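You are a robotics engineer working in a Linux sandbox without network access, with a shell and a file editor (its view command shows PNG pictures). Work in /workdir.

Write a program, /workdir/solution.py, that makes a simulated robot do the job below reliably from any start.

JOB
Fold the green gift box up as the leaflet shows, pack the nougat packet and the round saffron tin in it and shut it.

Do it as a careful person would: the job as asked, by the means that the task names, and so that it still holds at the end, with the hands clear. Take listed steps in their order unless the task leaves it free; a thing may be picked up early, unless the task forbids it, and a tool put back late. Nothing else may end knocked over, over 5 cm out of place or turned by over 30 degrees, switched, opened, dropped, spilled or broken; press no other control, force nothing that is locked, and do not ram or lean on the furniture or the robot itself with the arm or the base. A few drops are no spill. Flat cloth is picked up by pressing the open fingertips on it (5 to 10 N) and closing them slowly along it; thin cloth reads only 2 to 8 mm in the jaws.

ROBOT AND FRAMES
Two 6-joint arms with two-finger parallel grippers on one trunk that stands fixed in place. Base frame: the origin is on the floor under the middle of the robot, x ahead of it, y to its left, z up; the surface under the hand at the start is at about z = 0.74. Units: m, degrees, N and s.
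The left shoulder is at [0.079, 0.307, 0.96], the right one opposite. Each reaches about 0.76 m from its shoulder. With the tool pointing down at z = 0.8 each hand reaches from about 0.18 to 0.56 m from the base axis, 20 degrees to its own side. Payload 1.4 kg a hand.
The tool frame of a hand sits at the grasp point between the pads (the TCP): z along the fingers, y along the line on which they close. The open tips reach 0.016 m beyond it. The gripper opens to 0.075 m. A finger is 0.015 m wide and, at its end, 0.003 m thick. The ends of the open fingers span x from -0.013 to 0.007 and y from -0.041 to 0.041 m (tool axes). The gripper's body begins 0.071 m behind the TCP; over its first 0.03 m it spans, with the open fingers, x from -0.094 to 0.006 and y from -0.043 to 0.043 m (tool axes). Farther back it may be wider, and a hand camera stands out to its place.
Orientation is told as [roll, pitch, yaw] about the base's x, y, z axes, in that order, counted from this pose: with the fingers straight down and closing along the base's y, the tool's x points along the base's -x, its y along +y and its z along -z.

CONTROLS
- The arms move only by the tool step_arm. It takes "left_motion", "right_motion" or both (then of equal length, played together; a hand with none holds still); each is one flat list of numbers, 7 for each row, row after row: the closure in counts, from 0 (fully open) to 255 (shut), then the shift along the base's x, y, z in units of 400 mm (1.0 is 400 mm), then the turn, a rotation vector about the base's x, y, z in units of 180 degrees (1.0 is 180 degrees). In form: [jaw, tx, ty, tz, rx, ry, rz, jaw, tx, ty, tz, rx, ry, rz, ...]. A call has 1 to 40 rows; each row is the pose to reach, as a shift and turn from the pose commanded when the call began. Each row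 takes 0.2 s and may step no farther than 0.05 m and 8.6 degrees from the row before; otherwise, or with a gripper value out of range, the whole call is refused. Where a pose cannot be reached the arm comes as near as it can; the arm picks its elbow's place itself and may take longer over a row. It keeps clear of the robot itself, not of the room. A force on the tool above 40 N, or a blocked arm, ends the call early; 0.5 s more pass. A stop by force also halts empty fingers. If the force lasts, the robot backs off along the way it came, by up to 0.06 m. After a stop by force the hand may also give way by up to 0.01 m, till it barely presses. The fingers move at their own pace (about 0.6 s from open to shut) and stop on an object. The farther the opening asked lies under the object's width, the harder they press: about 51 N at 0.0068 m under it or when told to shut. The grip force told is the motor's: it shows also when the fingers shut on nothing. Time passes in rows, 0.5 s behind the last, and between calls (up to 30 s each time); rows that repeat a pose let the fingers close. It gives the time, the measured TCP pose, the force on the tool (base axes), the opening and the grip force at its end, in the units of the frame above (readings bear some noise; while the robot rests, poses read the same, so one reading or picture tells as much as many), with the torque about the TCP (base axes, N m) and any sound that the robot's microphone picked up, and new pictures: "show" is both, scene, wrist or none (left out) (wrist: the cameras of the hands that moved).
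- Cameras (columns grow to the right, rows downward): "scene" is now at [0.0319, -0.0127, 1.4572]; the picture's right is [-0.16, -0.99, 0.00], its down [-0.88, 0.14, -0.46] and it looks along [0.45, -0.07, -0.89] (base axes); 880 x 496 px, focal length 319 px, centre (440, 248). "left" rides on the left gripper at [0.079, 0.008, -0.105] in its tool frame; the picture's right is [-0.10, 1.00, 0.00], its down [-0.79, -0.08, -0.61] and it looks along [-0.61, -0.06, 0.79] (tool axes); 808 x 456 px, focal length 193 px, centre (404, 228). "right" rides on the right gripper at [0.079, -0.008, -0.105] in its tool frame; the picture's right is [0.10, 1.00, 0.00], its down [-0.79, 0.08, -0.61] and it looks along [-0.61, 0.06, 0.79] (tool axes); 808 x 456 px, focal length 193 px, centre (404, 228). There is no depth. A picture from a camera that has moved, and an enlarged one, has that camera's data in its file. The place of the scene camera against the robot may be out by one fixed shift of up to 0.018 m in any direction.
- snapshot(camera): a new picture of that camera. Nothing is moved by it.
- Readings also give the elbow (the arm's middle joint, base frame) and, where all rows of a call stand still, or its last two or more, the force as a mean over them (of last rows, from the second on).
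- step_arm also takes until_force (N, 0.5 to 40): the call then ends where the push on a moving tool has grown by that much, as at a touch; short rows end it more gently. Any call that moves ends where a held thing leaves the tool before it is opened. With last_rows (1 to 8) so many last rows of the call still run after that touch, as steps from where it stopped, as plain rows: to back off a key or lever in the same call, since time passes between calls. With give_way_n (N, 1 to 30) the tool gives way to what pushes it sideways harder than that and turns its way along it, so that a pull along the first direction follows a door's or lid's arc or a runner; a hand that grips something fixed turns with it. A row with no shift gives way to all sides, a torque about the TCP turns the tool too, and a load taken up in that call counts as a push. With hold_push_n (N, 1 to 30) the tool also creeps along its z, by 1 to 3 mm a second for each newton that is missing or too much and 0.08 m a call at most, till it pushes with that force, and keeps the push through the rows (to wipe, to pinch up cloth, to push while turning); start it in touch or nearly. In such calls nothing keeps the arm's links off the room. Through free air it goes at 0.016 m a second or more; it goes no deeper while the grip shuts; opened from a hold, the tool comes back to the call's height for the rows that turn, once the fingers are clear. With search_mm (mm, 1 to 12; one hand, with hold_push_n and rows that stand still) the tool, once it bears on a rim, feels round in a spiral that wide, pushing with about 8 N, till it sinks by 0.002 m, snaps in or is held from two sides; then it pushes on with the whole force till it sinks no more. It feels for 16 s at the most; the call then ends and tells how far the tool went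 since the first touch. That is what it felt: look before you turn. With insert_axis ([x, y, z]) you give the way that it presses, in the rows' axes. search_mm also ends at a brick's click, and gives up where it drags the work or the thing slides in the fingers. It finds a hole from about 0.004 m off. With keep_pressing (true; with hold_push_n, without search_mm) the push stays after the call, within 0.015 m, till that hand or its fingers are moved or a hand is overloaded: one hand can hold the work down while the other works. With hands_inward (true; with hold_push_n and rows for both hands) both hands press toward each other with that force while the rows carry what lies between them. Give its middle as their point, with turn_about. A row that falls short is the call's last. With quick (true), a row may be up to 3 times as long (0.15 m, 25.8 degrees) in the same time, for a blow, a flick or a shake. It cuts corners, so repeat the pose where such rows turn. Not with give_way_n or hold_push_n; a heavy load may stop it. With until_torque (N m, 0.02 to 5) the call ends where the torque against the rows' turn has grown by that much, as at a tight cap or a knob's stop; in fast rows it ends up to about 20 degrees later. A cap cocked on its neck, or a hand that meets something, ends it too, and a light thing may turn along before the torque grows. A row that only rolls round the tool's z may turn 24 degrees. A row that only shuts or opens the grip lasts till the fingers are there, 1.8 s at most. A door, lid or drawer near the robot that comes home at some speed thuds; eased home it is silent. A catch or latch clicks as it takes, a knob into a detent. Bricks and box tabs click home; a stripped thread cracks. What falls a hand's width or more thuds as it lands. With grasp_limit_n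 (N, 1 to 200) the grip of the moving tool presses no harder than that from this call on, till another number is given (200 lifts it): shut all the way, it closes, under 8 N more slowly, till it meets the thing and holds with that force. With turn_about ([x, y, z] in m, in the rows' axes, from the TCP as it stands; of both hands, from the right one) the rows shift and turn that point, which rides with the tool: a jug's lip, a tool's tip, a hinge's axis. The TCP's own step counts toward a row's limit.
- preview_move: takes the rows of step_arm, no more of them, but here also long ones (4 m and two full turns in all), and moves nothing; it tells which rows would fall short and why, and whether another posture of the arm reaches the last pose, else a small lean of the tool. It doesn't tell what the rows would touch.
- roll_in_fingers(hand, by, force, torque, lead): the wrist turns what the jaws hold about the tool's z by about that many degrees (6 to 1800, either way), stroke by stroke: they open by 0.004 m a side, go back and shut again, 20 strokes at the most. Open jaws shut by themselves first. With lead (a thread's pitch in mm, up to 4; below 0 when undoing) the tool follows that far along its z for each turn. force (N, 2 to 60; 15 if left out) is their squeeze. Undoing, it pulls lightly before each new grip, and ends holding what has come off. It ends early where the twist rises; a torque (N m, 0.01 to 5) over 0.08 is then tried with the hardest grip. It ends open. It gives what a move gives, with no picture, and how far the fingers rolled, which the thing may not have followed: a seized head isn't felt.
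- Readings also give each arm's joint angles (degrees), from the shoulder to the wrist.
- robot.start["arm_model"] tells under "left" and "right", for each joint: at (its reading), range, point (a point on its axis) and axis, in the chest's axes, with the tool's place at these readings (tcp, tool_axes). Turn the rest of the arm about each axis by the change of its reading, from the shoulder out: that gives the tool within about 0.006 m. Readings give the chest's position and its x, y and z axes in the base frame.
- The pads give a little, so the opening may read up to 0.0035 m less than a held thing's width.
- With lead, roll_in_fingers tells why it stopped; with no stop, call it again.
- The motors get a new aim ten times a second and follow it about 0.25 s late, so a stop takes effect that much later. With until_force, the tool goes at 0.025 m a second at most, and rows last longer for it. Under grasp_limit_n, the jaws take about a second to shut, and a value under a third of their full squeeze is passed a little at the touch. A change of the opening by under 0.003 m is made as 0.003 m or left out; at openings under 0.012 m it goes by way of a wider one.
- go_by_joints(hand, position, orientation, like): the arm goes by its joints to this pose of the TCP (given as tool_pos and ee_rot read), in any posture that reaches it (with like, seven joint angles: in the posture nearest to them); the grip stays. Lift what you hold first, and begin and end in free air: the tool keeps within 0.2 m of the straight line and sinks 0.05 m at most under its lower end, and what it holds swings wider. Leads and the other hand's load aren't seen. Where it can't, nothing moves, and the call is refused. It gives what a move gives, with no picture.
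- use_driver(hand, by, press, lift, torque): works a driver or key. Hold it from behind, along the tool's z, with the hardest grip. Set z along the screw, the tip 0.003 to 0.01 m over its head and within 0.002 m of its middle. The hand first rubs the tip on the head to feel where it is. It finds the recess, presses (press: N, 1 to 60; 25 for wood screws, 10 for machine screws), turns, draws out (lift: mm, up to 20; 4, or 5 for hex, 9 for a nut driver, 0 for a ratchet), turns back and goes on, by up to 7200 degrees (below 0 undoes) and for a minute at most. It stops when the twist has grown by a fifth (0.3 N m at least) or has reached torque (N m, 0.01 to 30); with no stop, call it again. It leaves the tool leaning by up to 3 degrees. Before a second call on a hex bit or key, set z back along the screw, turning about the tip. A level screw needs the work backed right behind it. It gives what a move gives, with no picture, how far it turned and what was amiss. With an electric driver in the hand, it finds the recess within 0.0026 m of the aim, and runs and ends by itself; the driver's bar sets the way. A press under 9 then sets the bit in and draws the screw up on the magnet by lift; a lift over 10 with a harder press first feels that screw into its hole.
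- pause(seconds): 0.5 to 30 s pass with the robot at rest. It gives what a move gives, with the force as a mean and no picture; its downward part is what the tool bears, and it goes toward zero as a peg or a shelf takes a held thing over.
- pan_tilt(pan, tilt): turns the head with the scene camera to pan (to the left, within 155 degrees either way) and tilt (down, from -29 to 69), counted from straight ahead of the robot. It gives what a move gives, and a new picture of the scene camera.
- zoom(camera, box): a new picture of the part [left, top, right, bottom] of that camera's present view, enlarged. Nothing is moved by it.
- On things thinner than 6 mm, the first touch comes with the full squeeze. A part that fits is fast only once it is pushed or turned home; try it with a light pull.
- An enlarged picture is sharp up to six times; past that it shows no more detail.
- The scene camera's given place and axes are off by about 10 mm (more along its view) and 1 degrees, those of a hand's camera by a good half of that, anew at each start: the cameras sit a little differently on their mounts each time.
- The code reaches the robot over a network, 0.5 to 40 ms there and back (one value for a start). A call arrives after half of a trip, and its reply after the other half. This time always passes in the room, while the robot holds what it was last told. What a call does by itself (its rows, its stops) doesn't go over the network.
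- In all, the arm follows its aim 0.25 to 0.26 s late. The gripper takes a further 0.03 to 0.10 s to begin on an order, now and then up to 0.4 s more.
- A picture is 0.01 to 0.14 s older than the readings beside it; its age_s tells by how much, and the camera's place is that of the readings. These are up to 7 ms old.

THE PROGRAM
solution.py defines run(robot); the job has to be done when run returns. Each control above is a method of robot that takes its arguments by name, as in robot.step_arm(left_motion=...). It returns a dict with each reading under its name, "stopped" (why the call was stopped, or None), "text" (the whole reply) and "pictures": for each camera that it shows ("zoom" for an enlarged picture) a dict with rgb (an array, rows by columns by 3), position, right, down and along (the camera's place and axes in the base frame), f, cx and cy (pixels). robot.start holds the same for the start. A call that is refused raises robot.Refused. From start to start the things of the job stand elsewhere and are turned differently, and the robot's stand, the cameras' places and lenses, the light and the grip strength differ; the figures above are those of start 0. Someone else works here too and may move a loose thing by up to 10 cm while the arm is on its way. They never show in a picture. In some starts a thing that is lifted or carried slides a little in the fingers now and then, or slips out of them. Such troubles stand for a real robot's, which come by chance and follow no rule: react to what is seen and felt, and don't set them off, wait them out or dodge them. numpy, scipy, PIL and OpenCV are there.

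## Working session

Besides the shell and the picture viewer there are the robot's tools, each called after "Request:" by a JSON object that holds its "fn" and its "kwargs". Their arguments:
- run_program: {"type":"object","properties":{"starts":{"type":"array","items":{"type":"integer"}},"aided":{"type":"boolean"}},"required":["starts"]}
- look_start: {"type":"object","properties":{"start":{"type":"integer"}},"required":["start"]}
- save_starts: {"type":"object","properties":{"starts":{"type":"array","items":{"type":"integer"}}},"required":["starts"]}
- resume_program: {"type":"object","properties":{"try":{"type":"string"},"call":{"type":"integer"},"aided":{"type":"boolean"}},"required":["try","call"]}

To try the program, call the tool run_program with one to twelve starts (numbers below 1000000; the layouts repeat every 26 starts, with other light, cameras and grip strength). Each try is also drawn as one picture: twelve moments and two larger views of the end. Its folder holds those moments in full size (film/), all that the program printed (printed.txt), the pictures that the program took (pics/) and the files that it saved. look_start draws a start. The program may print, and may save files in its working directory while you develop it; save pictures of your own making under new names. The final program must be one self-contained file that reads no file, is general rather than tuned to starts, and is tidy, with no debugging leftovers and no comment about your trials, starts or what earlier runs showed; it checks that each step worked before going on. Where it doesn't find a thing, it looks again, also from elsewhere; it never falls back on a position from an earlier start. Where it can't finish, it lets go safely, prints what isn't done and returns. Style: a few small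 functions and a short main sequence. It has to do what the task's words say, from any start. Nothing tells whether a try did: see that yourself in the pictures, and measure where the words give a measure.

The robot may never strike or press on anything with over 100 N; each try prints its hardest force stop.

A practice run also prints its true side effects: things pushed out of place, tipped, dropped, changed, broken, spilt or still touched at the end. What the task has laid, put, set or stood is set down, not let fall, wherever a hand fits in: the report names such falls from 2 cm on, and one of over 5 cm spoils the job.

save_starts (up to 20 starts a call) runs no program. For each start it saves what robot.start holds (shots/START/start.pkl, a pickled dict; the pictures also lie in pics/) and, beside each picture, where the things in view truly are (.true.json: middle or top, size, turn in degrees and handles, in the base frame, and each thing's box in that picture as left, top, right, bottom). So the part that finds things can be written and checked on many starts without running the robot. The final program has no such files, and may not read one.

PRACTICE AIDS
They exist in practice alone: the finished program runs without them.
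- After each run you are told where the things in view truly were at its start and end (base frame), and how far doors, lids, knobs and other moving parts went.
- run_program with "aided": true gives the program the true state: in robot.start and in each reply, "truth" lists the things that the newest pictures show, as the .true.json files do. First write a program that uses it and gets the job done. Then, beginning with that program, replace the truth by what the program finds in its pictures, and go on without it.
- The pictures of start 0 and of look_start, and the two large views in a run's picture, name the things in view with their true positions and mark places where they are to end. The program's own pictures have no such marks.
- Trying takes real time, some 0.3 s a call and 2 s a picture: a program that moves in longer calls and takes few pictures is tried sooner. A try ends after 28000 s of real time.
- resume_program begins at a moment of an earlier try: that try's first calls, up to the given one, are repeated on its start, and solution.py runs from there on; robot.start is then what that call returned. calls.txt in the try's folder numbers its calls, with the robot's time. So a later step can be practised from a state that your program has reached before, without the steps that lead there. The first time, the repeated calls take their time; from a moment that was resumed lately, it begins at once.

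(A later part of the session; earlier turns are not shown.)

View /tmp/m.png

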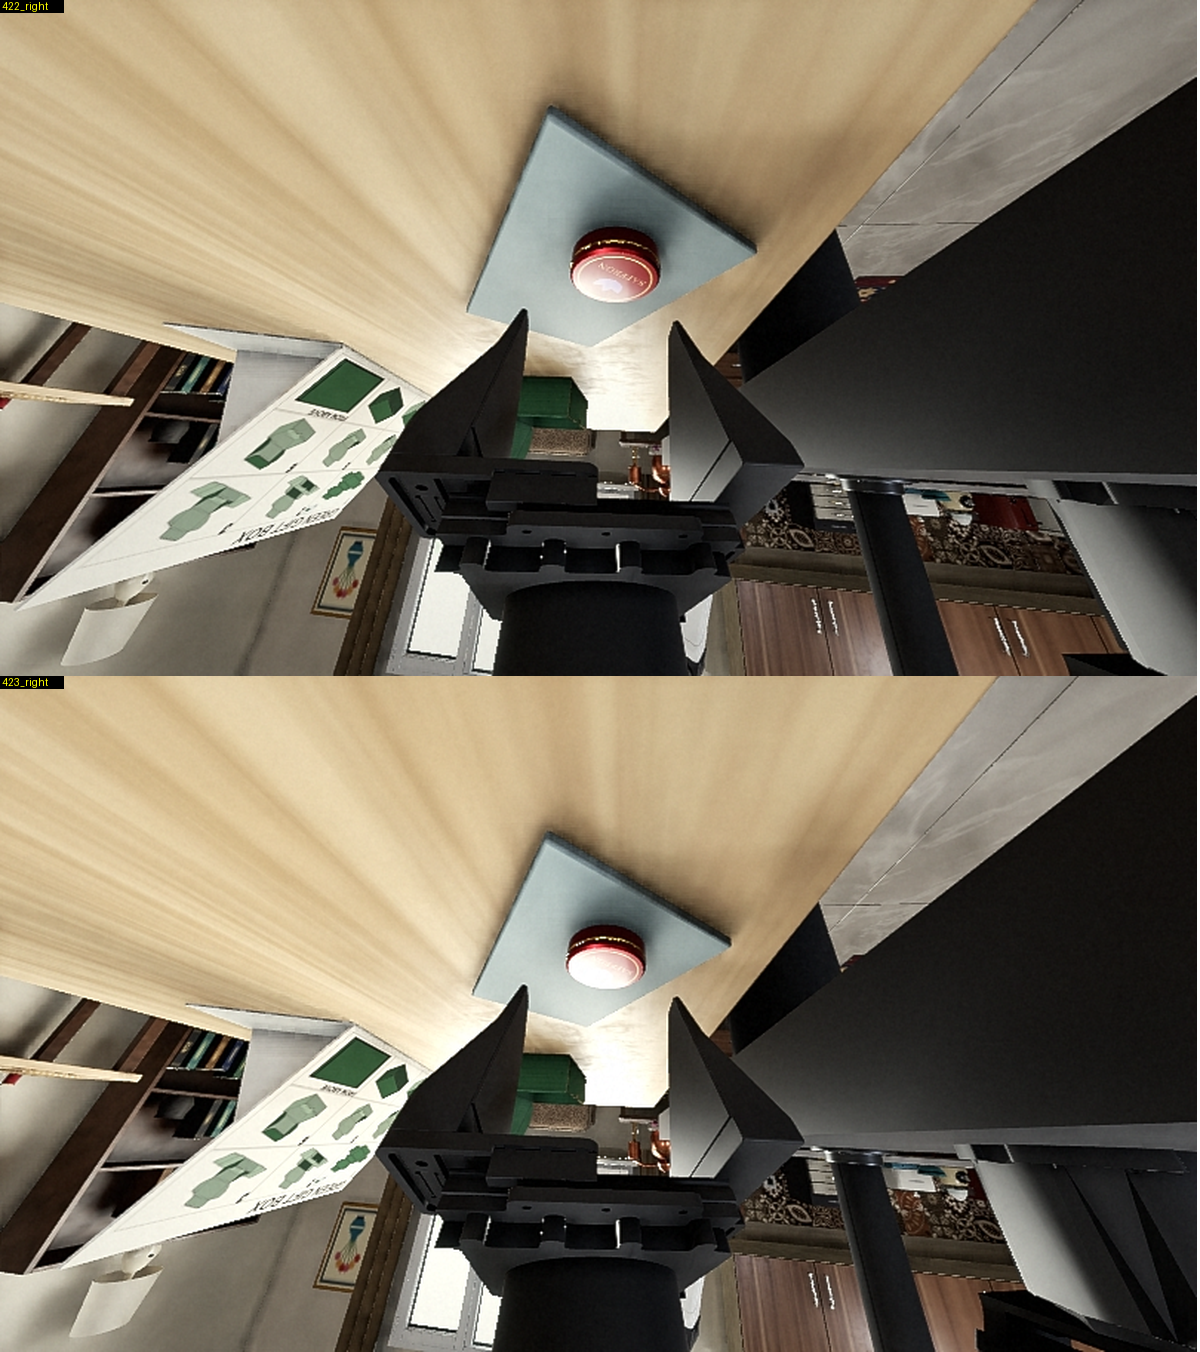

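```bash
cd /workdir; cat src/b_card.py src/c_see.py src/d_find.py; cat dev/v7.py dev/v8.py
```

```text
# The left half of the flat blank. Each panel: parent, a point on its crease, the turn that folds it, outline.
PANELS = {
    'floor': (None, (56.5, 0), ry, [(-56.5, 0), (-56.5, 93), (56.5, 93), (56.5, 0)]),
    'front': ('floor', (-56.5, 0), ry, [(-105.5, 0), (-106.5, 4.5), (-110, 9), (-116, 11), (-116, 91.5), (-56.5, 91.5), (-56.5, 0)]),
    'back': ('floor', (56.5, 0), lambda a: ry(-a), [(56.5, 0), (56.5, 91.5), (116, 91.5), (116, 0)]),
    'lid': ('back', (116, 0), lambda a: ry(-a), [(116, 0), (116, 83.5), (226.5, 83.5), (226.5, 0)]),
    'tuck': ('lid', (226.5, 0), lambda a: ry(-a), [(226.5, 0), (226.5, 78), (259, 78), (267, 76.4), (274, 71.5), (279, 64.5), (280.5, 56.5), (280.5, 0)]),
    'front ear': ('front', (0, 90), rx, [(-114.5, 90), (-112, 118), (-99, 144), (-62, 144), (-58.8, 141), (-58.8, 90)]),
    'back ear': ('back', (0, 90), rx, [(58.8, 90), (58.8, 141), (62, 144), (99, 144), (112, 118), (114.5, 90)]),
    'outer': ('floor', (0, 93), rx, [(-58, 93), (-58.3, 152), (58.3, 152), (58, 93)]),
    'top': ('outer', (0, 152), rx, [(-58.3, 152), (-54.5, 159), (54.5, 159), (58.3, 152)]),
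    'inner': ('top', (0, 159), rx, [(-54.3, 159), (-51, 218.5), (51, 218.5), (54.3, 159)]),
    'wing': ('lid', (0, 82), rx, [(119, 82), (121.8, 93.6), (128.7, 105), (138.7, 115.3), (151.5, 124.7), (166, 133.1), (203.3, 133.1), (220.3, 82)]),
}


def placed(panel, angles):
    """The turn and shift that take a panel from the flat blank to its place, with its creases at these angles."""
    if panel is None:
        return np.eye(3), np.zeros(3)
    parent, crease, fold, _ = PANELS[panel]
    (rot, shift), own, crease = placed(parent, angles), fold(angles.get(panel, 0)), np.array([*crease, 1.5])
    return rot @ own, shift + rot @ (crease - own @ crease)


def on(panel, angles, x, y, z=1.5):
    rot, shift = placed(panel, angles)
    return shift + rot @ [x, y, z]


def finger_points():
    """Points on the edges of the shut fingers, in tool axes from between their tips."""
    d = np.arange(0, 69, 1.5)
    wide = np.interp(d, [0, 10, 30, 45, 55, 68], [-5.5, -14.5, -36.5, -51.5, -65.5, -95])
    thick = np.interp(d, [0, 25, 68], [2, 7, 28])
    return np.vstack([np.c_[5.5 + t * (wide - 5.5), sign * (thick + t * (2.5 - thick)), -d]
                      for t in np.linspace(0, 1, 9) for sign in (1, -1)])


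FINGER = finger_points()


def behind(panel, angles, x, y, axes, face=-1):
    """Shut fingers with their tips at (x, y) of a panel, just touching its outer (-1) or inner (1) face."""
    rot, shift = placed(panel, angles)
    points = FINGER @ axes.T @ rot + [x, y, 0]
    outline = np.float32(PANELS[panel][3])
    over = [cv2.pointPolygonTest(outline, (float(p[0]), abs(float(p[1]))), False) >= 0 for p in points]
    depth = 1.5 + (-face * points[over, 2]).max()
    return Pose(shift + rot @ [x, y, 1.5 + face * depth], axes)



SHARED = ('front', 'back', 'lid', 'tuck')
CREASES = [(0, p) for p in SHARED] + [(s, p) for s in NAME for p in PANELS if p not in SHARED + ('floor',)]
RIMS = {panel: np.vstack([np.linspace(a, b, int(np.hypot(*np.subtract(b, a)) / 5) + 1, endpoint=False)
                          for a, b in zip(corners, corners[1:] + corners[:1])]) for panel, (*_, corners) in PANELS.items()}
# Pale lines that show how a panel stands: its cut edges, or the front of the frame printed on the lid.
LINES = {**RIMS, 'lid': np.linspace((217, 0), (217, 65), 40)}


def half(folds, side):
    return {panel: angle for (s, panel), angle in folds.items() if s in (0, side)}


class View:
    """A picture, how much each pixel is like the card, the table or a pale line on the card, and the camera."""

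    def __init__(self, picture, camera=None):
        self.rgb = cv2.GaussianBlur(picture['rgb'].astype(np.float32), (0, 0), 0.8)
        red, green = self.rgb[..., 0], self.rgb[..., 1]
        hue = (green - red) / (green + red + 12)
        self.green = np.clip((hue - 0.02) / 0.1, 0, 1)
        self.bare = np.float32((hue < -0.04) | (hue < 0.04) & (red > 150))
        self.pale = cv2.morphologyEx(np.clip(-hue, -0.2, 0.05), cv2.MORPH_TOPHAT, np.ones((9, 9)))
        self.f, self.centre = picture['f'], np.array([picture['cx'], picture['cy']]) - 0.5
        axes = turn(turn_vector(np.array([picture[k] for k in ('right', 'down', 'along')]).T))
        self.place, self.axes = camera or (np.array(picture['position']) * 1000, axes)

    def project(self, points):
        local = (points - self.place) @ self.axes
        return self.centre + self.f * local[..., :2] / np.maximum(local[..., 2:], 10)

    def at_height(self, pixels, z):
        rays = np.insert((pixels - self.centre) / self.f, 2, 1, axis=-1) @ self.axes.T
        return self.place + rays * (z - self.place[2]) / rays[..., 2:]

    def pixels(self, origin, yaw, folds, side, panel, points, depth=None):
        """Where points of a panel show: at a depth in the card, else on its near face."""
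        frame, (rot, shift) = rz(yaw) @ np.diag([1.0, side, 1]), placed(panel, half(folds, side))
        rot, shift = frame @ rot, origin + frame @ shift
        depth = depth or 3 * ((self.place - shift) @ rot[:, 2] > 1.5)
        return self.project(shift + points @ rot[:, :2].T + depth * rot[:, 2])

    def rims(self, origin, yaw, folds):
        return [self.pixels(origin, yaw, folds, side, panel, rim) for side in NAME for panel, rim in RIMS.items()]

    def shape(self, rims, shrink=1):
        mask = np.zeros(np.array(self.green.shape) // shrink, np.float32)
        for rim in rims:
            cv2.fillPoly(mask, [np.int32(rim * 16 / shrink)], 1, shift=4)
        return mask


def sample(image, pixels):
    return map_coordinates(image, [pixels[..., 1], pixels[..., 0]], order=1)


def match_edges(view, rims, reach):
    """For the rim points on the card's outline: their indices, outward normals and the way to the edge in the picture."""
    points, mask = np.vstack(rims), view.shape(rims)
    normals = np.vstack([np.roll(rim, 1, 0) - np.roll(rim, -1, 0) for rim in rims])[:, ::-1] * [1, -1]
    normals /= np.linalg.norm(normals, axis=1, keepdims=True) + 1e-9
    covered = sample(mask, points[:, None] + np.array([-7, -3, 3, 7])[:, None] * normals[:, None]) @ [1, 1, -1, -1]
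    index = np.flatnonzero(np.abs(covered) > 1.8)
    normals, steps = normals[index] * np.sign(covered[index, None]), np.arange(-reach - 4.5, reach + 4.6, 0.5)
    lines = points[index, None] + steps[:, None] * normals[:, None]
    green, bare, steps = sample(view.green, lines), sample(view.bare, lines), steps[9:-9]
    score = (green[:, 7:-11] - green[:, 11:-7]) * green[:, 3:-15] * bare[:, 18:]
    best = (score * np.exp(-0.5 * (steps / reach) ** 2)).argmax(1)
    found = score[np.arange(len(best)), best] > 0.25
    return index[found], normals[found], steps[best[found]]


def fit_edges(view, rims_for, spread, reaches):
    """The small changes, of about this spread, that lay rims_for(changes) on the picture, and how many points agree."""
    x = np.zeros(len(spread))
    for reach in reaches:
        rims = rims_for(x * spread)
        index, normals, way = match_edges(view, rims, reach)
        slopes = np.array([((np.vstack(rims_for((x + d) * spread)) - np.vstack(rims))[index] * normals).sum(1) / 1e-3
                           for d in 1e-3 * np.eye(len(x))]).T
        step = np.zeros(len(x))
        for scale in np.geomspace(reach, 0.5 + reach / 8, 6):
            weighted = slopes.T / (scale ** 2 + (way - slopes @ step) ** 2) / 4
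            step = np.linalg.solve(weighted @ slopes + np.eye(len(x)), weighted @ way - x)
        x += step
    return x * spread, int((np.abs(way - slopes @ step) < 1.2).sum())


def search_box(view, origin, yaw, folds):
    """The place and turn at which the card's shape best covers the green of the picture."""
    seen = cv2.resize(view.green - view.bare, None, fx=0.25, fy=0.25, interpolation=cv2.INTER_AREA)
    for turns in (range(-40, 41, 8), range(-6, 7, 2)):
        tries = []
        for change in turns:
            shape = view.shape(view.rims(origin, yaw + change, folds), 4)
            template = (2 * shape - cv2.dilate(shape, np.ones((7, 7))))
            scores = cv2.matchTemplate(np.pad(seen, 50), template, cv2.TM_CCORR)
            tries.append(cv2.minMaxLoc(scores)[1::2] + (change,))
        _, spot, change = max(tries)
        origin, yaw = view.at_height(view.project(origin) + 4 * (np.array(spot) - 50), TABLE), yaw + change
    return origin, yaw


def fit_box(view, origin, yaw, folds):
    """How many points agree, and the place and turn of the box with about these folds."""
    def state(x):
        return origin + [*x[:2], 0], yaw + x[2], {**folds, **{c: folds[c] + d for c, d in zip(loose, x[3:])}}
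    loose = [c for c in CREASES if c in folds]
    x, count = fit_edges(view, lambda x: view.rims(*state(x)), np.r_[10, 10, 4, [6] * len(loose)], (24, 16, 10, 6, 4, 2))
    return count, *state(x)[:2]


def fit_camera(view, origin, yaw):
    """Correct the view's camera by the flat blank; gives how many points agree."""
    place, axes = view.place, view.axes

    def rims_for(x):
        view.place, view.axes = place + x[:3], turn(x[3:]) @ axes
        return view.rims(origin, yaw, {})
    x, count = fit_edges(view, rims_for, np.r_[[15] * 3, [0.06] * 3], (36, 28, 20, 12, 8, 5, 3, 2))
    rims_for(x)
    return count


# Hand poses (fingertip, then lean, pitch and yaw) from which a hand's camera sees the flat blank.
VIEWS = [(-60, 60, 130, 10, 0, 0), (0, 90, 130, 25, 5, 80), (-30, 30, 130, 20, 20, 40), (0, 0, 110, 50, -10, -30),
         (-20, 20, 110, 50, 30, -30), (-40, 160, 110, 65, 25, -20), (-100, 160, 110, 0, 20, -30), (-40, 80, 70, -10, 10, -30),
         (80, 180, 90, -10, 30, 90), (-20, 40, 70, 20, 30, 120), (40, 100, 110, 40, 25, 110), (60, 120, 90, 40, -10, 90),
         (30, 90, 70, 30, -5, 70)]
PARK = {LEFT: [350, 400, 930], RIGHT: [350, -160, 930]}


def park(rig, *sides):
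    rig.move({s: rig.in_room(s, PARK[s], aim(20, 10, 20), rig.at(s).gap if rig.at(s) else 0) for s in sides}, swing=True)
    for side in sides:
        if rig.arms[side].astray:
            rig.restart(side)


def glance(rig, place, width):
    """An enlarged picture of the scene camera."""
    middle, size = rig.scene.project(place), rig.scene.f * width / np.array([1660, 2945])
    reply = rig.robot.zoom(camera='scene', box=[int(v) for v in (*(middle - size), *(middle + size))])
    return View(reply['pictures']['zoom'], (rig.scene.place, rig.scene.axes))


def starts_for(rig, view):
    return (rig.origin, rig.yaw), search_box(view, rig.origin, rig.yaw, rig.folds)


def look(rig, view=None):
    """Measure where the box is."""
    rig.view = view or glance(rig, rig.origin + [75, 0, 0], 780)
    count, origin, yaw = max((fit_box(rig.view, *start, rig.folds) for start in starts_for(rig, rig.view)), key=lambda fit: fit[0])
    LOOKED(rig, rig.view, count, origin, yaw, rig.folds)  #D
    if count < 50:
        raise Failed('the box is not to be seen')
    rig.set_box(origin, yaw)


def measure(rig, side, **ranges):
    """Note the angles of these creases that best explain the last look, and give the first."""
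    def score(angles):
        rig.expect(side, **dict(zip(ranges, angles)))
        box = rig.origin, rig.yaw, rig.folds
        lines = [view.pixels(*box, s, panel, LINES[panel], 1) for s in ([side] if side else NAME) for panel in panels]
        return (view.shape(view.rims(*box)) * seen).sum() + 300 * sample(view.pale, np.vstack(lines)).sum()
    view, seen, panels = rig.view, rig.view.green - rig.view.bare, [name.replace('_', ' ') for name in ranges]
    best = max(product(*ranges.values()), key=score)
    rig.expect(side, **dict(zip(ranges, best)))
    LOG('  measured', side, dict(zip(ranges, best)), [LAST.get((side, p)) for p in panels])  #D
    return best[0]


def camera_on_blank(rig, view):
    """How many points agree, and the camera's place and axes in the frame of the flat blank."""
    fits, given = [], (view.place, view.axes)
    for origin, yaw in starts_for(rig, view):
        view.place, view.axes = given
        fits.append((fit_camera(view, origin, yaw), rz(-yaw) @ (view.place - origin), rz(-yaw) @ view.axes))
    return max(fits, key=lambda fit: fit[0])


def hand_view(rig, side):
    """The newest picture of a hand's camera, placed by the known errors, and that camera's nominal mount."""
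    arm = rig.arms[side]
    view, q = View(rig.reply['pictures'][arm.name]), arm.read(rig.reply)
    tcp, rot = arm.forward(q)[:2]
    shift, tilt = rot.T @ (view.place - tcp), rot.T @ view.axes
    tcp, rot = arm.forward(q + arm.error)[:2]
    view.place, view.axes = tcp + rot @ (shift + arm.mount[:3]), rot @ turn(arm.mount[3:]) @ tilt
    return view, shift, tilt


def shoot(rig, side, where):
    """The joint readings, the camera's nominal mount and its true place over the blank, or None."""
    pose = Pose(where[:3], aim(*where[3:]))
    if rig.room({side: [pose]}) < 8:
        return None
    rig.move({side: pose}, swing=True, hold=2, show='wrist')
    view, shift, tilt = hand_view(rig, side)
    count, place, axes = camera_on_blank(rig, view)
    return (side, rig.arms[side].read(rig.reply), shift, tilt, place, axes) if count > 110 else None


def fit_arms(rig, shots):
    """Find the errors of the joints and camera mounts, and the blank's true place, that explain the shots."""
    spread = np.r_[20, 20, 1.5, np.tile(np.r_[[0.045] * 6, [5] * 3, [0.01] * 3], 2)]

    def unpack(x):
        x = x * spread
        return rig.origin + [*x[:2], 0], rig.yaw + x[2], {LEFT: x[3:15], RIGHT: x[15:]}

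    def misses(x):
        (origin, yaw, errors), out = unpack(x), [x]
        for side, q, shift, tilt, place, axes in shots:
            tcp, rot = rig.arms[side].forward(q + errors[side][:6])[:2]
            out += [tcp + rot @ (shift + errors[side][6:9]) - origin - rz(yaw) @ place,
                    230 * turn_vector(rot @ turn(errors[side][9:]) @ tilt @ (rz(yaw) @ axes).T)]
        return np.concatenate(out)
    fit = least_squares(misses, np.zeros(len(spread)), loss='soft_l1', f_scale=2)
    origin, yaw, errors = unpack(fit.x)
    for side, arm in rig.arms.items():
        arm.error, arm.mount = np.split(errors[side], 2)
        LOG('cal', NAME[side], np.degrees(arm.error), errors[side][6:9], np.degrees(errors[side][9:]))  #D
    LOG('res', np.sqrt((fit.fun[27:].reshape(-1, 6) ** 2).mean(0)), np.abs(fit.fun[27:]).max().round(1), len(shots))  #D
    pickle.dump(shots, open('shots%d.pkl' % len(shots), 'wb'))  #D
    rig.set_box(origin, yaw)


def calibrate(rig, count):
    """Learn the arms' errors and the scene camera's place from the flat blank, which must lie still meanwhile."""
    look(rig)
    for _ in range(3):
        before, shots = rig.origin, {}
        for side in NAME:
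            shots[side] = list(islice(filter(None, (shoot(rig, side, where) for where in VIEWS)), count))
            park(rig, side)
        look(rig)
        if np.linalg.norm(rig.origin - before) < 2 and min(map(len, shots.values())) >= count / 2:
            break
    else:
        raise Failed('the hands cannot get a steady view of the blank')
    _, place, axes = camera_on_blank(rig, rig.view)
    fit_arms(rig, shots[LEFT] + shots[RIGHT])
    rig.scene.place, rig.scene.axes = rig.origin + rz(rig.yaw) @ place, rz(rig.yaw) @ axes


def find_blank(rig):
    park(rig, LEFT, RIGHT)
    for pan in (0, 25, -25):
        rig.scene = View(rig.robot.pan_tilt(pan=pan, tilt=62)['pictures']['scene'])
        with contextlib.suppress(Failed):
            look(rig, rig.scene)
            return
    raise Failed('the blank is not to be seen')
import sys,json,glob,os; sys.path.insert(0,'/workdir')
import solution as S, numpy as np, cv2
def load(f):
    j=json.load(open(f.replace('.png','.json'))); j['rgb']=cv2.imread(f)[...,::-1]; return S.View(j)
if __name__=='__main__':
    ims=[]
    for n,c in ((410,(346,-305)),(411,(346,-305)),(426,(353,-296)),(443,(363,-285))):
        v=load('runs/121_start0/pics/%d_right.png'%n); r=S.find(v,S.TIN,np.array(c),70,[757,765]); print(n,r, v.place)
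        g=np.dstack(np.mgrid[-70:71,-70:71,0:1][...,0])+[*c,765]; px=v.project(g)
        im=np.dstack([S.sample(v.rgb[...,k],px) for k in (2,1,0)]); red,green,_=np.moveaxis(v.rgb,2,0)
        col=S.sample(np.clip((red-green)/(red+green+30),0.08,0.22)/0.16,px)
        both=cv2.resize(np.vstack([im,np.dstack([col*170]*3)]),None,fx=2,fy=2).astype(np.uint8)
        cv2.circle(both,(int(2*(r[1][1]-c[1]+70)),int(2*(r[1][0]-c[0]+70))),52,(0,255,0),1); ims.append(both)
    cv2.imwrite('/tmp/a.png',np.hstack(ims))
import sys,json,glob,os; sys.path.insert(0,'/workdir'); sys.path.insert(0,'/workdir/dev')
import solution as S, numpy as np, cv2
from v7 import load
def two(v,c,reach,tops):
    r=S.find(v,S.TIN,np.array(c),reach,tops)
    pts=r[1]+np.c_[38*S.cos(np.arange(0,360,10)),38*S.sin(np.arange(0,360,10)),np.zeros(36)]
    hull=cv2.convexHull(np.int32(np.vstack([v.project(pts),v.project(pts-[0,0,20])])))
    cv2.fillPoly(v.rgb,[hull],(120,130,130)); r2=S.find(v,S.TIN,np.array(c),reach,tops)
    return '%.2f %s / %.2f'%(r[0],r[1].tolist(),r2[0])
for n,c in ((410,(346,-305)),(411,(346,-305)),(426,(353,-296)),(427,(353,-296)),(442,(363,-285)),(443,(363,-285)),(444,(363,-285))):
    print(n,two(load('runs/121_start0/pics/%d_right.png'%n),c,170,[757,765]))
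for run in ('121_start0','121_start8','121_start15','121_start23','117_start0','117_start23','115_start8','112_start4'):
    o=[]
    for f in sorted(glob.glob('runs/%s/pics/*_zoom.png'%run)):
        j=json.load(open(f.replace('.png','.json')))
        v=load(f); c=v.project(np.array([440,-160,740.]))
        if np.abs(c-np.array(v.rgb.shape[1::-1])/2).max()<45: o.append(two(v,(440,-160),400,[762]))
    print(run,o[1:])
```

```bash
cd /workdir; cat src/e_fold.py
```

```text
END = {'front': -1, 'back': 1}
ON_FLOOR = Pose([3, 36, 3], aim(35, 2, 90), 50)
# Where the box stands, and its yaw, once its right side is up.
MIDDLE = (389, 92, 1)
# The way of a flat panel's edge as it is pried up: y, z and the panel's slope.
EAR_ARC = [(90 + 54 * cos(a), 54 * sin(a), a) for a in (0, 18, 28, 38, 48)]
FLAP_ARC = [(218.5, 0, 0), (215.5, 20, 5), (208, 36, 14), (199, 48, 22), (189, 57, 28)]
# By an ear's angle: how high it is pushed, and the hand's lean, pitch and yaw.
EAR_AIM = {'front': [(-60, 36, 0, 12, 90), (-30, 36, 10, 20, 90), (0, 36, 30, 20, 90), (35, 30, 40, 22, 70), (70, 25, 45, 20, 60),
                     (100, 23, 45, 15, 65), (115, 23, 40, 10, 65), (130, 23, 35, 0, 65), (142, 23, 25, 0, 65), (155, 23, 25, -10, 85)],
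           'back': [(0, 18, 50, 8, 0), (35, 20, 50, 15, 0), (70, 22, 42, 28, 25), (100, 22, 40, 30, 35), (120, 22, 40, 28, 55),
                    (155, 22, 38, 28, 60)]}
# Rolling a side wall: the outer wall's angle, that of the two creases above it, the hand's lean, its opening and its force in y and z.
ROLL = [(36, 12, 60, 0, 0, 0), (50, 11, 60, 14, -0.8, 0.5), (65, 16, 60, 36, -1.3, 0.3), (80, 22, 55, 58, -2, 0), (90, 30, 45, 72, -2, -1),
        (90, 38, 36, 72, -2, -2), (90, 45, 28, 68, -2, -2.5), (90, 53, 20, 60, -1.5, -3), (90, 62, 12, 48, -1, -3.5),
        (90, 72, 5, 33, -1, -3), (90, 82, 0, 24, 0, -2)]


def keyed(x, table):
    table = np.array(table, float)
    return [np.interp(x, table[:, 0], column) for column in table.T[1:]]


def press(rig, side, pose, force):
    rig.move({side: [pose.but(by=[0, 0, 45]), pose.but(by=[0, 0, 12]), pose.but(by=[0, 0, -2]), pose.but(force=[0, 0, -force])]}, swing=True)
    rig.expect(floor=0)


def hold_down(rig, side, pose, force):
    before = rig.origin
    press(rig, side, pose, force)
    look(rig)
    if np.linalg.norm(rig.origin - before) > 10:
        raise Failed('the box has moved')


def check_grip(rig, side, least=1):
    if rig.width(side) < least:
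        raise Failed('the %s hand has no hold of the card' % NAME[side])


def pinch(rig, side, force):
    rig.move({side: rig.at(side).but(grip=True, gap=3)}, hold=5, grasp_limit_n=force)
    check_grip(rig, side)


def let_go(rig, side, gap, back):
    rig.move({side: rig.at(side).slack().but(grip=False, gap=gap)}, hold=3)
    rig.move({side: rig.at(side).back(back)}, hold=0, grasp_limit_n=200)


def withdraw(rig):
    """Let go, with the hand that presses hardest last, park both hands and look at the box."""
    for side in sorted(NAME, key=lambda s: -rig.at(s).force[2]):
        pose = rig.at(side)
        if pose.p[2] < 160:
            with contextlib.suppress(Failed):
                let_go(rig, side, min(75, rig.width(side) + 28) if pose.grip else pose.gap, 70)
            with contextlib.suppress(Failed):
                rig.move({side: rig.at(side).but(by=[0, 10, 40])}, hold=0)
    park(rig, LEFT, RIGHT)
    look(rig)


def stands_at(rig, x, y, yaw, within):
    return np.linalg.norm(rig.origin[:2] - [x, y]) < within and abs(rig.yaw - yaw) < within / 3.5


def slide(rig, x, y, yaw, within):
    """Draw the flat blank over the table with the fingertips on its side flaps."""
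    goal, holds = np.array([x, y, TABLE]), [Pose([0, 180, 3], aim(lean, 1, 90), 40) for lean in (20, 32, 8)]
    for _ in range(5):
        if stands_at(rig, x, y, yaw, within):
            break
        for side in NAME:
            way = (goal - rig.origin) @ rig.frame(side)
            press(rig, side, rig.choose(lambda p: {side: [p, p.but(by=way), p.but(by=[0, 0, 70])]}, holds), 10)
        marks = {side: rig.tip(side) for side in NAME}
        rig.set_box(goal, yaw)
        ways = {side: (marks[side] - rig.tip(side)) * [1, 1, 0] for side in NAME}
        along = {side: way / np.linalg.norm(way) for side, way in ways.items()}
        for _ in range(8):
            rig.move({s: rig.at(s).but(by=ways[s], force=4 * along[s] + [0, 0, -10]) for s in NAME}, step=10)
            ways = {s: along[s] * max(0, (marks[s] - rig.tip(s)) @ along[s] + 4) for s in NAME}
            LOG('  miss', *[I(marks[s] - rig.tip(s)) for s in NAME])  #D
            if np.abs([*ways.values()]).max() < 2:
                break
        rests = {side: rig.at(side).but(p=[*rig.tip(side)[:2], 3], force=[0, 0, -8]) for side in NAME}
        rig.move({side: [rest, rest.slack(), rest.slack().but(by=[0, 0, 70])] for side, rest in rests.items()}, hold=0)
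        park(rig, LEFT, RIGHT)
        look(rig)


def shift(rig, x, y, yaw, within=7):
    """Bring the box to a place by its front wall."""
    take = Pose([-56.5, 35, 42], aim(8, 0, 90), 45).turned(ry(rig.folds[0, 'floor']), about=[56.5, 0, 0])
    for _ in range(3):
        if stands_at(rig, x, y, yaw, within):
            break
        rig.move({LEFT: [take.back(55), take]}, swing=True)
        pinch(rig, LEFT, 7)
        held = rig.at(LEFT)
        rig.set_box([x, y, TABLE], yaw)
        rig.move({LEFT: held}, hold=2, grasp_limit_n=25)
        withdraw(rig)


def draw_near(rig, yaw):
    """Bring the box where both hands reach its back wall."""
    shift(rig, 408 - rig.berth[1] / 5, rig.berth[1], yaw)


def pry(rig, side, x, arc, axes, push, gap, **bend):
    """Lift a flat panel's edge by a finger's friction till its crease keeps a bend, then get under it."""
    y = arc[0][0]
    edge = Pose([x, y + 1, 5 * abs(axes[2, 0])], axes, 70, 1)
    beside = edge.but(by=[0, 9, 0])
    above = [beside.but(by=[0, 0, 30]), beside.but(by=[0, 0, 8])]
    rising = [edge.but(by=[0, at - y, z], force=rx(slope) @ [0, -push, 0]) for at, z, slope in arc]
    rig.move({side: above}, swing=True, hold=0)
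    for down in (2.5, 4, 3, 5):
        rig.move({side: [beside.but(by=[0, 0, -3]), beside.but(force=[0, 0, -down]), edge.but(force=[0, -2.5, -down]),
                         edge.but(force=[0, -push, -down])]}, step=4)
        rig.move({side: rising[:2]}, step=6)
        T(rig, side, tag='up')  #D
        if rig.tip(side)[1] > rising[1].p[1] - 15:
            break
        rig.move({side: above}, hold=0)
    else:
        raise Failed('the finger keeps slipping off the edge')
    low = Pose([x, y + 14, 3], aim(44, 10), gap, 1)
    rig.move({side: rising[2:]}, step=6)
    T(rig, side, tag='top')  #D
    rig.move({side: [rising[-1].slack(), low.but(by=[0, 4, 30], axes=axes, gap=70), low.but(by=[0, 4, 14], gap=70),
                     low.but(by=[0, 4, 8]), low]}, hold=0)
    rig.expect(side, **bend)
    look(rig)
    rig.move({side: rig.at(side).but(p=[x, y - 15, 3])}, step=6, hold=0)


def ear_grip(wall, angle, ear=42):
    angles = {wall: angle, wall + ' ear': ear}
    return Pose(on(wall + ' ear', angles, END[wall] * 87, 123), placed(wall, angles)[0] @ aim(90 - ear, 7 - 7 * END[wall]), 3, grip=True)


def bend_wall(rig, wall):
    """Break a wall's crease by lifting one of its ears, and press that ear flat again."""
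    side = END[wall]
    if wall == 'front':
        slide(rig, *rig.berth, 1.5, 11)
    else:
        draw_near(rig, -2)
    hold_down(rig, -side, Pose([5 + 5 * side, 50, 3], aim(28, 2, 90), 58), 20)
    pry(rig, side, END[wall] * 82, EAR_ARC, aim(7, 8), 8, 40, **{wall + '_ear': 12})
    rig.move({side: [rig.at(side).but(p=[END[wall] * 86, 125, 19]), ear_grip(wall, 0).but(gap=14, grip=False)]}, step=6)
    pinch(rig, side, 30)
    T(rig, side)  #D
    rig.move({side: [ear_grip(wall, a) for a in range(6, 49, 6)]})
    T(rig, side)  #D
    rig.move({side: [ear_grip(wall, a) for a in range(42, 20, -6)]})
    let_go(rig, side, 30, 50)
    flat = Pose([END[wall] * 68, 133, 3], aim(25, 10))
    rig.move({side: [flat.but(by=[0, 0, 45]), flat.but(force=[0, 0, -2]), flat.but(by=[0, 10, 60])]}, step=8)
    rig.expect(side, **{wall + '_ear': 10})
    rig.expect(**{wall: 14})


def wall_angle(rig, wall):
    if wall == 'front':
        return measure(rig, 0, front=range(0, 111, 2))
    if measure(rig, 0, back=range(0, 106, 3), lid=range(-30, 16, 5)) < 25:
        # The lid's weight tips the box till a back wall that is bent so little lies on the table.
        guesses = [{**rig.folds, (0, 'floor'): a, (0, 'back'): a, (0, 'lid'): 0} for a in range(0, 22, 3)]
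        (_, origin, yaw), rig.folds = max(((fit_box(rig.view, rig.origin, rig.yaw, g), g) for g in guesses), key=lambda fit: fit[0][0])
        rig.set_box(origin, yaw)
        LOG('  tipped', _, rig.folds[0, 'floor'])  #D
    return rig.folds[0, 'back']


def is_bent(rig, wall):
    return wall_angle(rig, wall) > 7


def is_upright(rig, wall):
    return wall_angle(rig, wall) > 86


def crease_wall(rig, wall):
    {'front': crease_front, 'back': crease_back}[wall](rig, RIGHT)


def wing_grip(angle, lid=0):
    wing = np.interp(angle + lid, [0, 21, 50, 70, 90, 110, 130, 170], [35, 25, 18, 8, 0, -8, -15, -22])
    angles = {'back': angle, 'lid': lid, 'wing': wing}
    return Pose(on('wing', angles, 184, 112), placed('lid', angles)[0] @ aim(90 - wing, -3), 3, grip=True)


def back_push(angle, force):
    along = ry(-np.interp(angle, [130, 160], [155, 172]))
    return Pose(on('back', {'back': angle}, 106, 25, -0.5), aim(15, -20, 90), force=along @ [0, 0, force])


def crease_back(rig, side):
    """One hand swings the lid and the back wall over by a wing; the other presses the crease so that the wall stands."""
    draw_near(rig, -2)
    hold_down(rig, -side, Pose([-8, 40, 3], aim(0, 20, 90)), 20)
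    stands, under = max(21, rig.folds[0, 'back']), wing_grip(18).but(grip=False, gap=70, tip=1, p=[180, 110, 12])
    take = wing_grip(stands).but(grip=False, gap=40 if stands < 30 else 70)
    approach = [under.but(by=[0, 45, 30]), under.but(by=[0, 40, 0]), under] if stands < 30 else [take.back(60)]
    rig.move({side: approach + [take]}, swing=True)
    pinch(rig, side, 200)
    rig.move({side: [wing_grip(a, (a - 20) / 5).but(force=ry(-a) @ [0, 0, a / 60]) for a in range(25, 81, 5) if a > stands]
              + [wing_grip(88, 10).but(force=[-1, 0, -3.5])]})
    check_grip(rig, side)
    rig.expect(back=86, lid=12)
    T(rig, side)  #D
    holder = rig.at(-side).slack()
    rig.move({-side: [holder.but(by=by) for by in ([0, 0, 0], [0, 0, 12], [-4, 70, 14], [-15, 150, 20])]
              + [Pose([-20, 225, 45], aim(12, 20, 90)), Pose([50, 200, 80], aim(15, -10, 90))]}, hold=0)
    rig.move({side: [wing_grip(a, 14).but(force=[0, 0, -3.5]) for a in range(97, 133, 5)]})
    rig.expect(back=134, lid=10)
    rig.expect(side, wing=-18)
    rig.expect(-side, back_ear=0)
    look(rig)
    rig.move({-side: back_push(125, 0).but(by=[0, 0, 35])})
    T(rig, side)  #D
    steps = [(130, 0, 132, 14, -3), (138, 5, 138, 8, -2), (145, 10, 144, 0, 0), (150, 16, 148, -15, 0), (152, 20, 150, -35, 0),
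             (154, 20, 150, -58, 0), (156, 20, 153, -25, 0)]
    rig.move({-side: [back_push(a, f) for a, f, *_ in steps],
              side: [wing_grip(a, lid).but(force=[0, 0, f]) for *_, a, lid, f in steps]}, step=6)
    T(rig, side)  #D
    let_go(rig, side, 60, 25)
    rig.move({side: Pose([10, 190, 120], aim(65), 60)}, swing=True, hold=0)
    rig.move({-side: back_push(160, 24)}, hold=15)
    T(rig, side)  #D
    easing = [back_push(a, f) for a, f in ((150, 12), (140, 6), (125, 3), (110, 0), (95, 0))]
    rig.move({-side: easing + [Pose([108, 30, 66], aim(20, -6, 90))]}, step=6, hold=0)
    rig.move({-side: Pose([110, 200, 80], aim(15, 0, 90))}, hold=0)
    rig.expect(back=93, lid=-18)
    rig.expect(side, back_ear=-40, wing=-4)
    rig.expect(-side, back_ear=-40)


def front_edge(angle):
    """A finger hooked on the front wall's raised edge."""
    deep, lean, pitch, push, raising = keyed(angle, [(15, 9, 28, 20, 4, 1), (30, 10, 30, 24, 4.5, 2), (50, 13, 34, 26, 3.5, 2)])
    axes = aim(lean, pitch, 90)
    return Pose(on('front', {'front': angle}, -116, 30, -1) + deep * axes[:, 2], axes, force=[push, 0, raising])


def front_push(angle, force):
    x, pitch, slant = keyed(angle, [(50, -106, 28, 0), (90, -99, 8, 12), (105, -98, 3, 16), (120, -98, -2, 14), (135, -103, -3, 0),
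                                    (147, -106, -2, -6), (160, -106, -1, -3)])
    return behind('front', {'front': angle}, x, 42, aim(38, pitch, 90)).but(force=ry(angle + slant) @ [0, 0, force])


def crease_front(rig, side):
    """Push the front wall far over, with a growing force that stays square to it, so that it springs back upright."""
    slide(rig, *rig.berth, 1.5, 16)
    hold_down(rig, -side, Pose([50, 25, 3], aim(33, 0, 90), 70), 18)
    stands = rig.folds[0, 'front']
    path = [front_edge(a) for a in (15, 30, 42) if stands < 35] + [front_push(a, a / 22) for a in range(55, 106, 10) if a > stands - 20]
    start = path[0].slack().but(by=[-12, 0, 0])
    rig.move({side: [start.but(by=[-5, 15, 50]), start]}, swing=True)
    rig.move({side: path}, step=6)
    rig.expect(front=max(100, stands))
    look(rig)
    for force in range(7, 26, 3):
        T(rig, side)  #D
        x, _, z = rig.tip(side)
        rig.move({side: front_push(min(160, 96 + np.degrees(np.arctan2(x + 56.5, z))), force)}, step=7, hold=force // 4)
    T(rig, side)  #D
    easing = [front_push(a, max(0, a - 95) / 7) for a in range(150, 84, -13)]
    rig.move({side: easing + [easing[-1].but(by=[-12, 0, 0])]}, step=6)
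    rig.expect(front=93)
    for s in NAME:
        rig.expect(s, front_ear=-42)


def ear_push(wall, ear, force):
    angles = {wall: 92 + np.interp(ear, [0, 40, 90, 150], [0, 4, 0, -8]), wall + ' ear': ear}
    height, *slant = keyed(ear, EAR_AIM[wall])
    spot = behind(wall + ' ear', angles, END[wall] * (56.5 + height), 129, aim(*slant))
    return spot.but(force=placed(wall + ' ear', angles)[0] @ [0, 0, force])


def fold_ear(rig, side, wall):
    """Sweep an ear far in, so that it springs back to about square."""
    if wall == 'back':
        path = [Pose([108, 112, 15], aim(50, 3)), Pose([85, 122, 16], aim(50, 5))]
    else:
        path = [ear_push(wall, e, max(0, 0.4 + e / 100)) for e in range(-60, 0, 15)]
    path += [ear_push(wall, e, 0.4 + e / 100) for e in range(0, 151, 15)]
    rig.move({side: Pose([0, 220, 100], aim(45, 10, 20))}, swing=True, hold=0)
    rig.move({side: [path[0].back(65), path[0]]}, swing=True)
    rig.expect(side, **{wall + '_ear': 82})
    rig.move({side: path[1:]}, step=8, hold=2)
    T(rig, side)  #D
    rig.move({side: [ear_push(wall, e, max(0, e - 90) / 60) for e in (135, 120, 100, 80, 65)]}, step=10, hold=0)
    rig.move({side: rig.at(side).back(70)}, hold=0)
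    rig.expect(**{wall: 80})


def fold_ears(rig, side):
    draw_near(rig, 1.5)
    hold_down(rig, -side, ON_FLOOR, 16)
    for wall in ('back', 'front'):
        if rig.folds[side, wall + ' ear'] < 65:
            fold_ear(rig, side, wall)


def ears_are_in(rig, side):
    for wall in END:
        wall_angle(rig, wall)
    return min([measure(rig, side, **{wall + '_ear': range(-50, 101, 3)}) for wall in END]) >= 65


def ear_top(wall, angle):
    pitch = {'front': 8, 'back': 32}[wall] + END[wall] * (angle - 85)
    return Pose(on(wall + ' ear', {wall: angle, wall + ' ear': 88}, END[wall] * 84, 122), aim(4 - 4 * END[wall], pitch), 3, grip=True)


def square(rig, side, wall):
    """Set a wall upright by its folded ear."""
    take = ear_top(wall, 76).but(grip=False, gap=34, by=[0, 3, 0])
    rig.move({side: [take.back(55), take]}, swing=True)
    pinch(rig, side, 10)
    rig.move({side: [ear_top(wall, 85), ear_top(wall, 92), ear_top(wall, 97).but(force=[-END[wall] * 2, 0, -2])]}, step=4, hold=3)
    T(rig, side)  #D
    rig.move({side: ear_top(wall, 90)}, hold=0)
    let_go(rig, side, 30, 55)
    rig.expect(**{wall: 86})


def under_outer(angle, force):
    return Pose(on('outer', {'outer': angle}, -3, 145, -2), aim(54, 14), force=rx(angle) @ [0, 0, force])


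def over_inner(outer, curl, lean, gap, push, down):
    tip = on('inner', {'outer': outer, 'top': curl, 'inner': curl}, -6, 197, -1)
    return Pose(tip, aim(lean, np.interp(lean, [30, 60], [28, 16])), gap, -1, [0, push, down])


def lies_flat(rig, side):
    """Whether the last look shows a side flap's far end on the table."""
    spots = rig.view.pixels(rig.origin, rig.yaw, {}, side, 'inner', np.linspace((-45, 208), (-15, 208), 7))
    return sample(rig.view.bare, spots).mean() < 0.5


def roll_side(rig, side):
    """Stand a side wall up and roll it over the ears, ending with both its layers in the jaws."""
    if lies_flat(rig, side):
        pry(rig, side, 0, FLAP_ARC, aim(15, 15), 7, 0, outer=0, top=14, inner=0)
        rig.move({side: [Pose([-3, 192, 24], aim(50, 12)), Pose([-3, 165, 17], aim(52, 14)), under_outer(16, 0)]}, step=7)
    else:
        rig.move({side: [under_outer(16, 0).but(by=[0, 80, 10]), under_outer(16, 0)]}, swing=True)
    rig.move({side: [under_outer(a, f) for a, f in ((25, 2), (35, 3), (50, 3), (65, 2), (80, 2), (90, 2))]}, step=5)
    T(rig, side)  #D
    rig.move({side: [under_outer(a, 0) for a in (70, 50, 38)] + [over_inner(*ROLL[0])]}, step=8)
    rig.expect(side, outer=90, top=80, inner=100, front_ear=90, back_ear=90)
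    rig.move({side: [over_inner(*step) for step in ROLL[1:6]]}, step=7)
    T(rig, side)  #D
    rig.move({side: [over_inner(*step) for step in ROLL[6:9]]}, step=7)
    T(rig, side)  #D
    rig.move({side: [over_inner(*step) for step in ROLL[9:]]}, step=7)
    T(rig, side)  #D
    seated = Pose([-6, 85.5, 14], aim(-4, 26), 17, -1, [0, 6, 0])
    rig.move({side: [Pose([-6, 74, 17], aim(0, 26), 24, -1, [0, 1, -1]), Pose([-6, 80, 14], aim(-3, 26), 21, -1, [0, 4, 0]), seated]},
             step=4, hold=2)
    for squeeze, down in ((22, 2), (35, -2), (50, -2)):
        rig.move({side: seated.but(gap=10, force=[0, 2, -down], grip=True)}, hold=6, grasp_limit_n=squeeze)
        T(rig, side)  #D
        if rig.width(side) < 16:
            break


def click_side(rig, side):
    """Tip the gripped wall till its tabs click into the floor."""
    rig.move({side: rig.at(side).but(force=[0, 0, -3])}, grasp_limit_n=22)
    rig.move({-side: [rig.at(-side).slack(), rig.at(-side).back(95)]}, hold=0)
    rig.move({side: rig.at(side).but(force=[0, 0, -10])})
    park(rig, -side)
    for lean in (-10, -17, 0, -12, -19, 4, -12):
        if not has_clicked(rig, side):
            rig.move({side: rig.at(side).but(axes=aim(lean, 26), gap=10 - 0.4 * lean, force=[0, 0, -14])}, step=4, hold=2)
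    rig.move({side: rig.at(side).but(axes=aim(0, 26), gap=10, force=[0, 0, -2])}, step=4, hold=0)


def make_side(rig, side):
    if side == RIGHT:
        draw_near(rig, 1.5)
    else:
        shift(rig, *MIDDLE)
    hold_down(rig, -side, ON_FLOOR, 17)
    if side == RIGHT and lies_flat(rig, side):
        square(rig, side, 'back')
        square(rig, side, 'front')
        park(rig, side)
        look(rig)
    rig.clicks = 0
    roll_side(rig, side)
    click_side(rig, side)
    rig.expect(front=89, back=89)


def has_clicked(rig, side):
    return rig.clicks >= 2 and rig.folds.get((side, 'outer')) == 90
```

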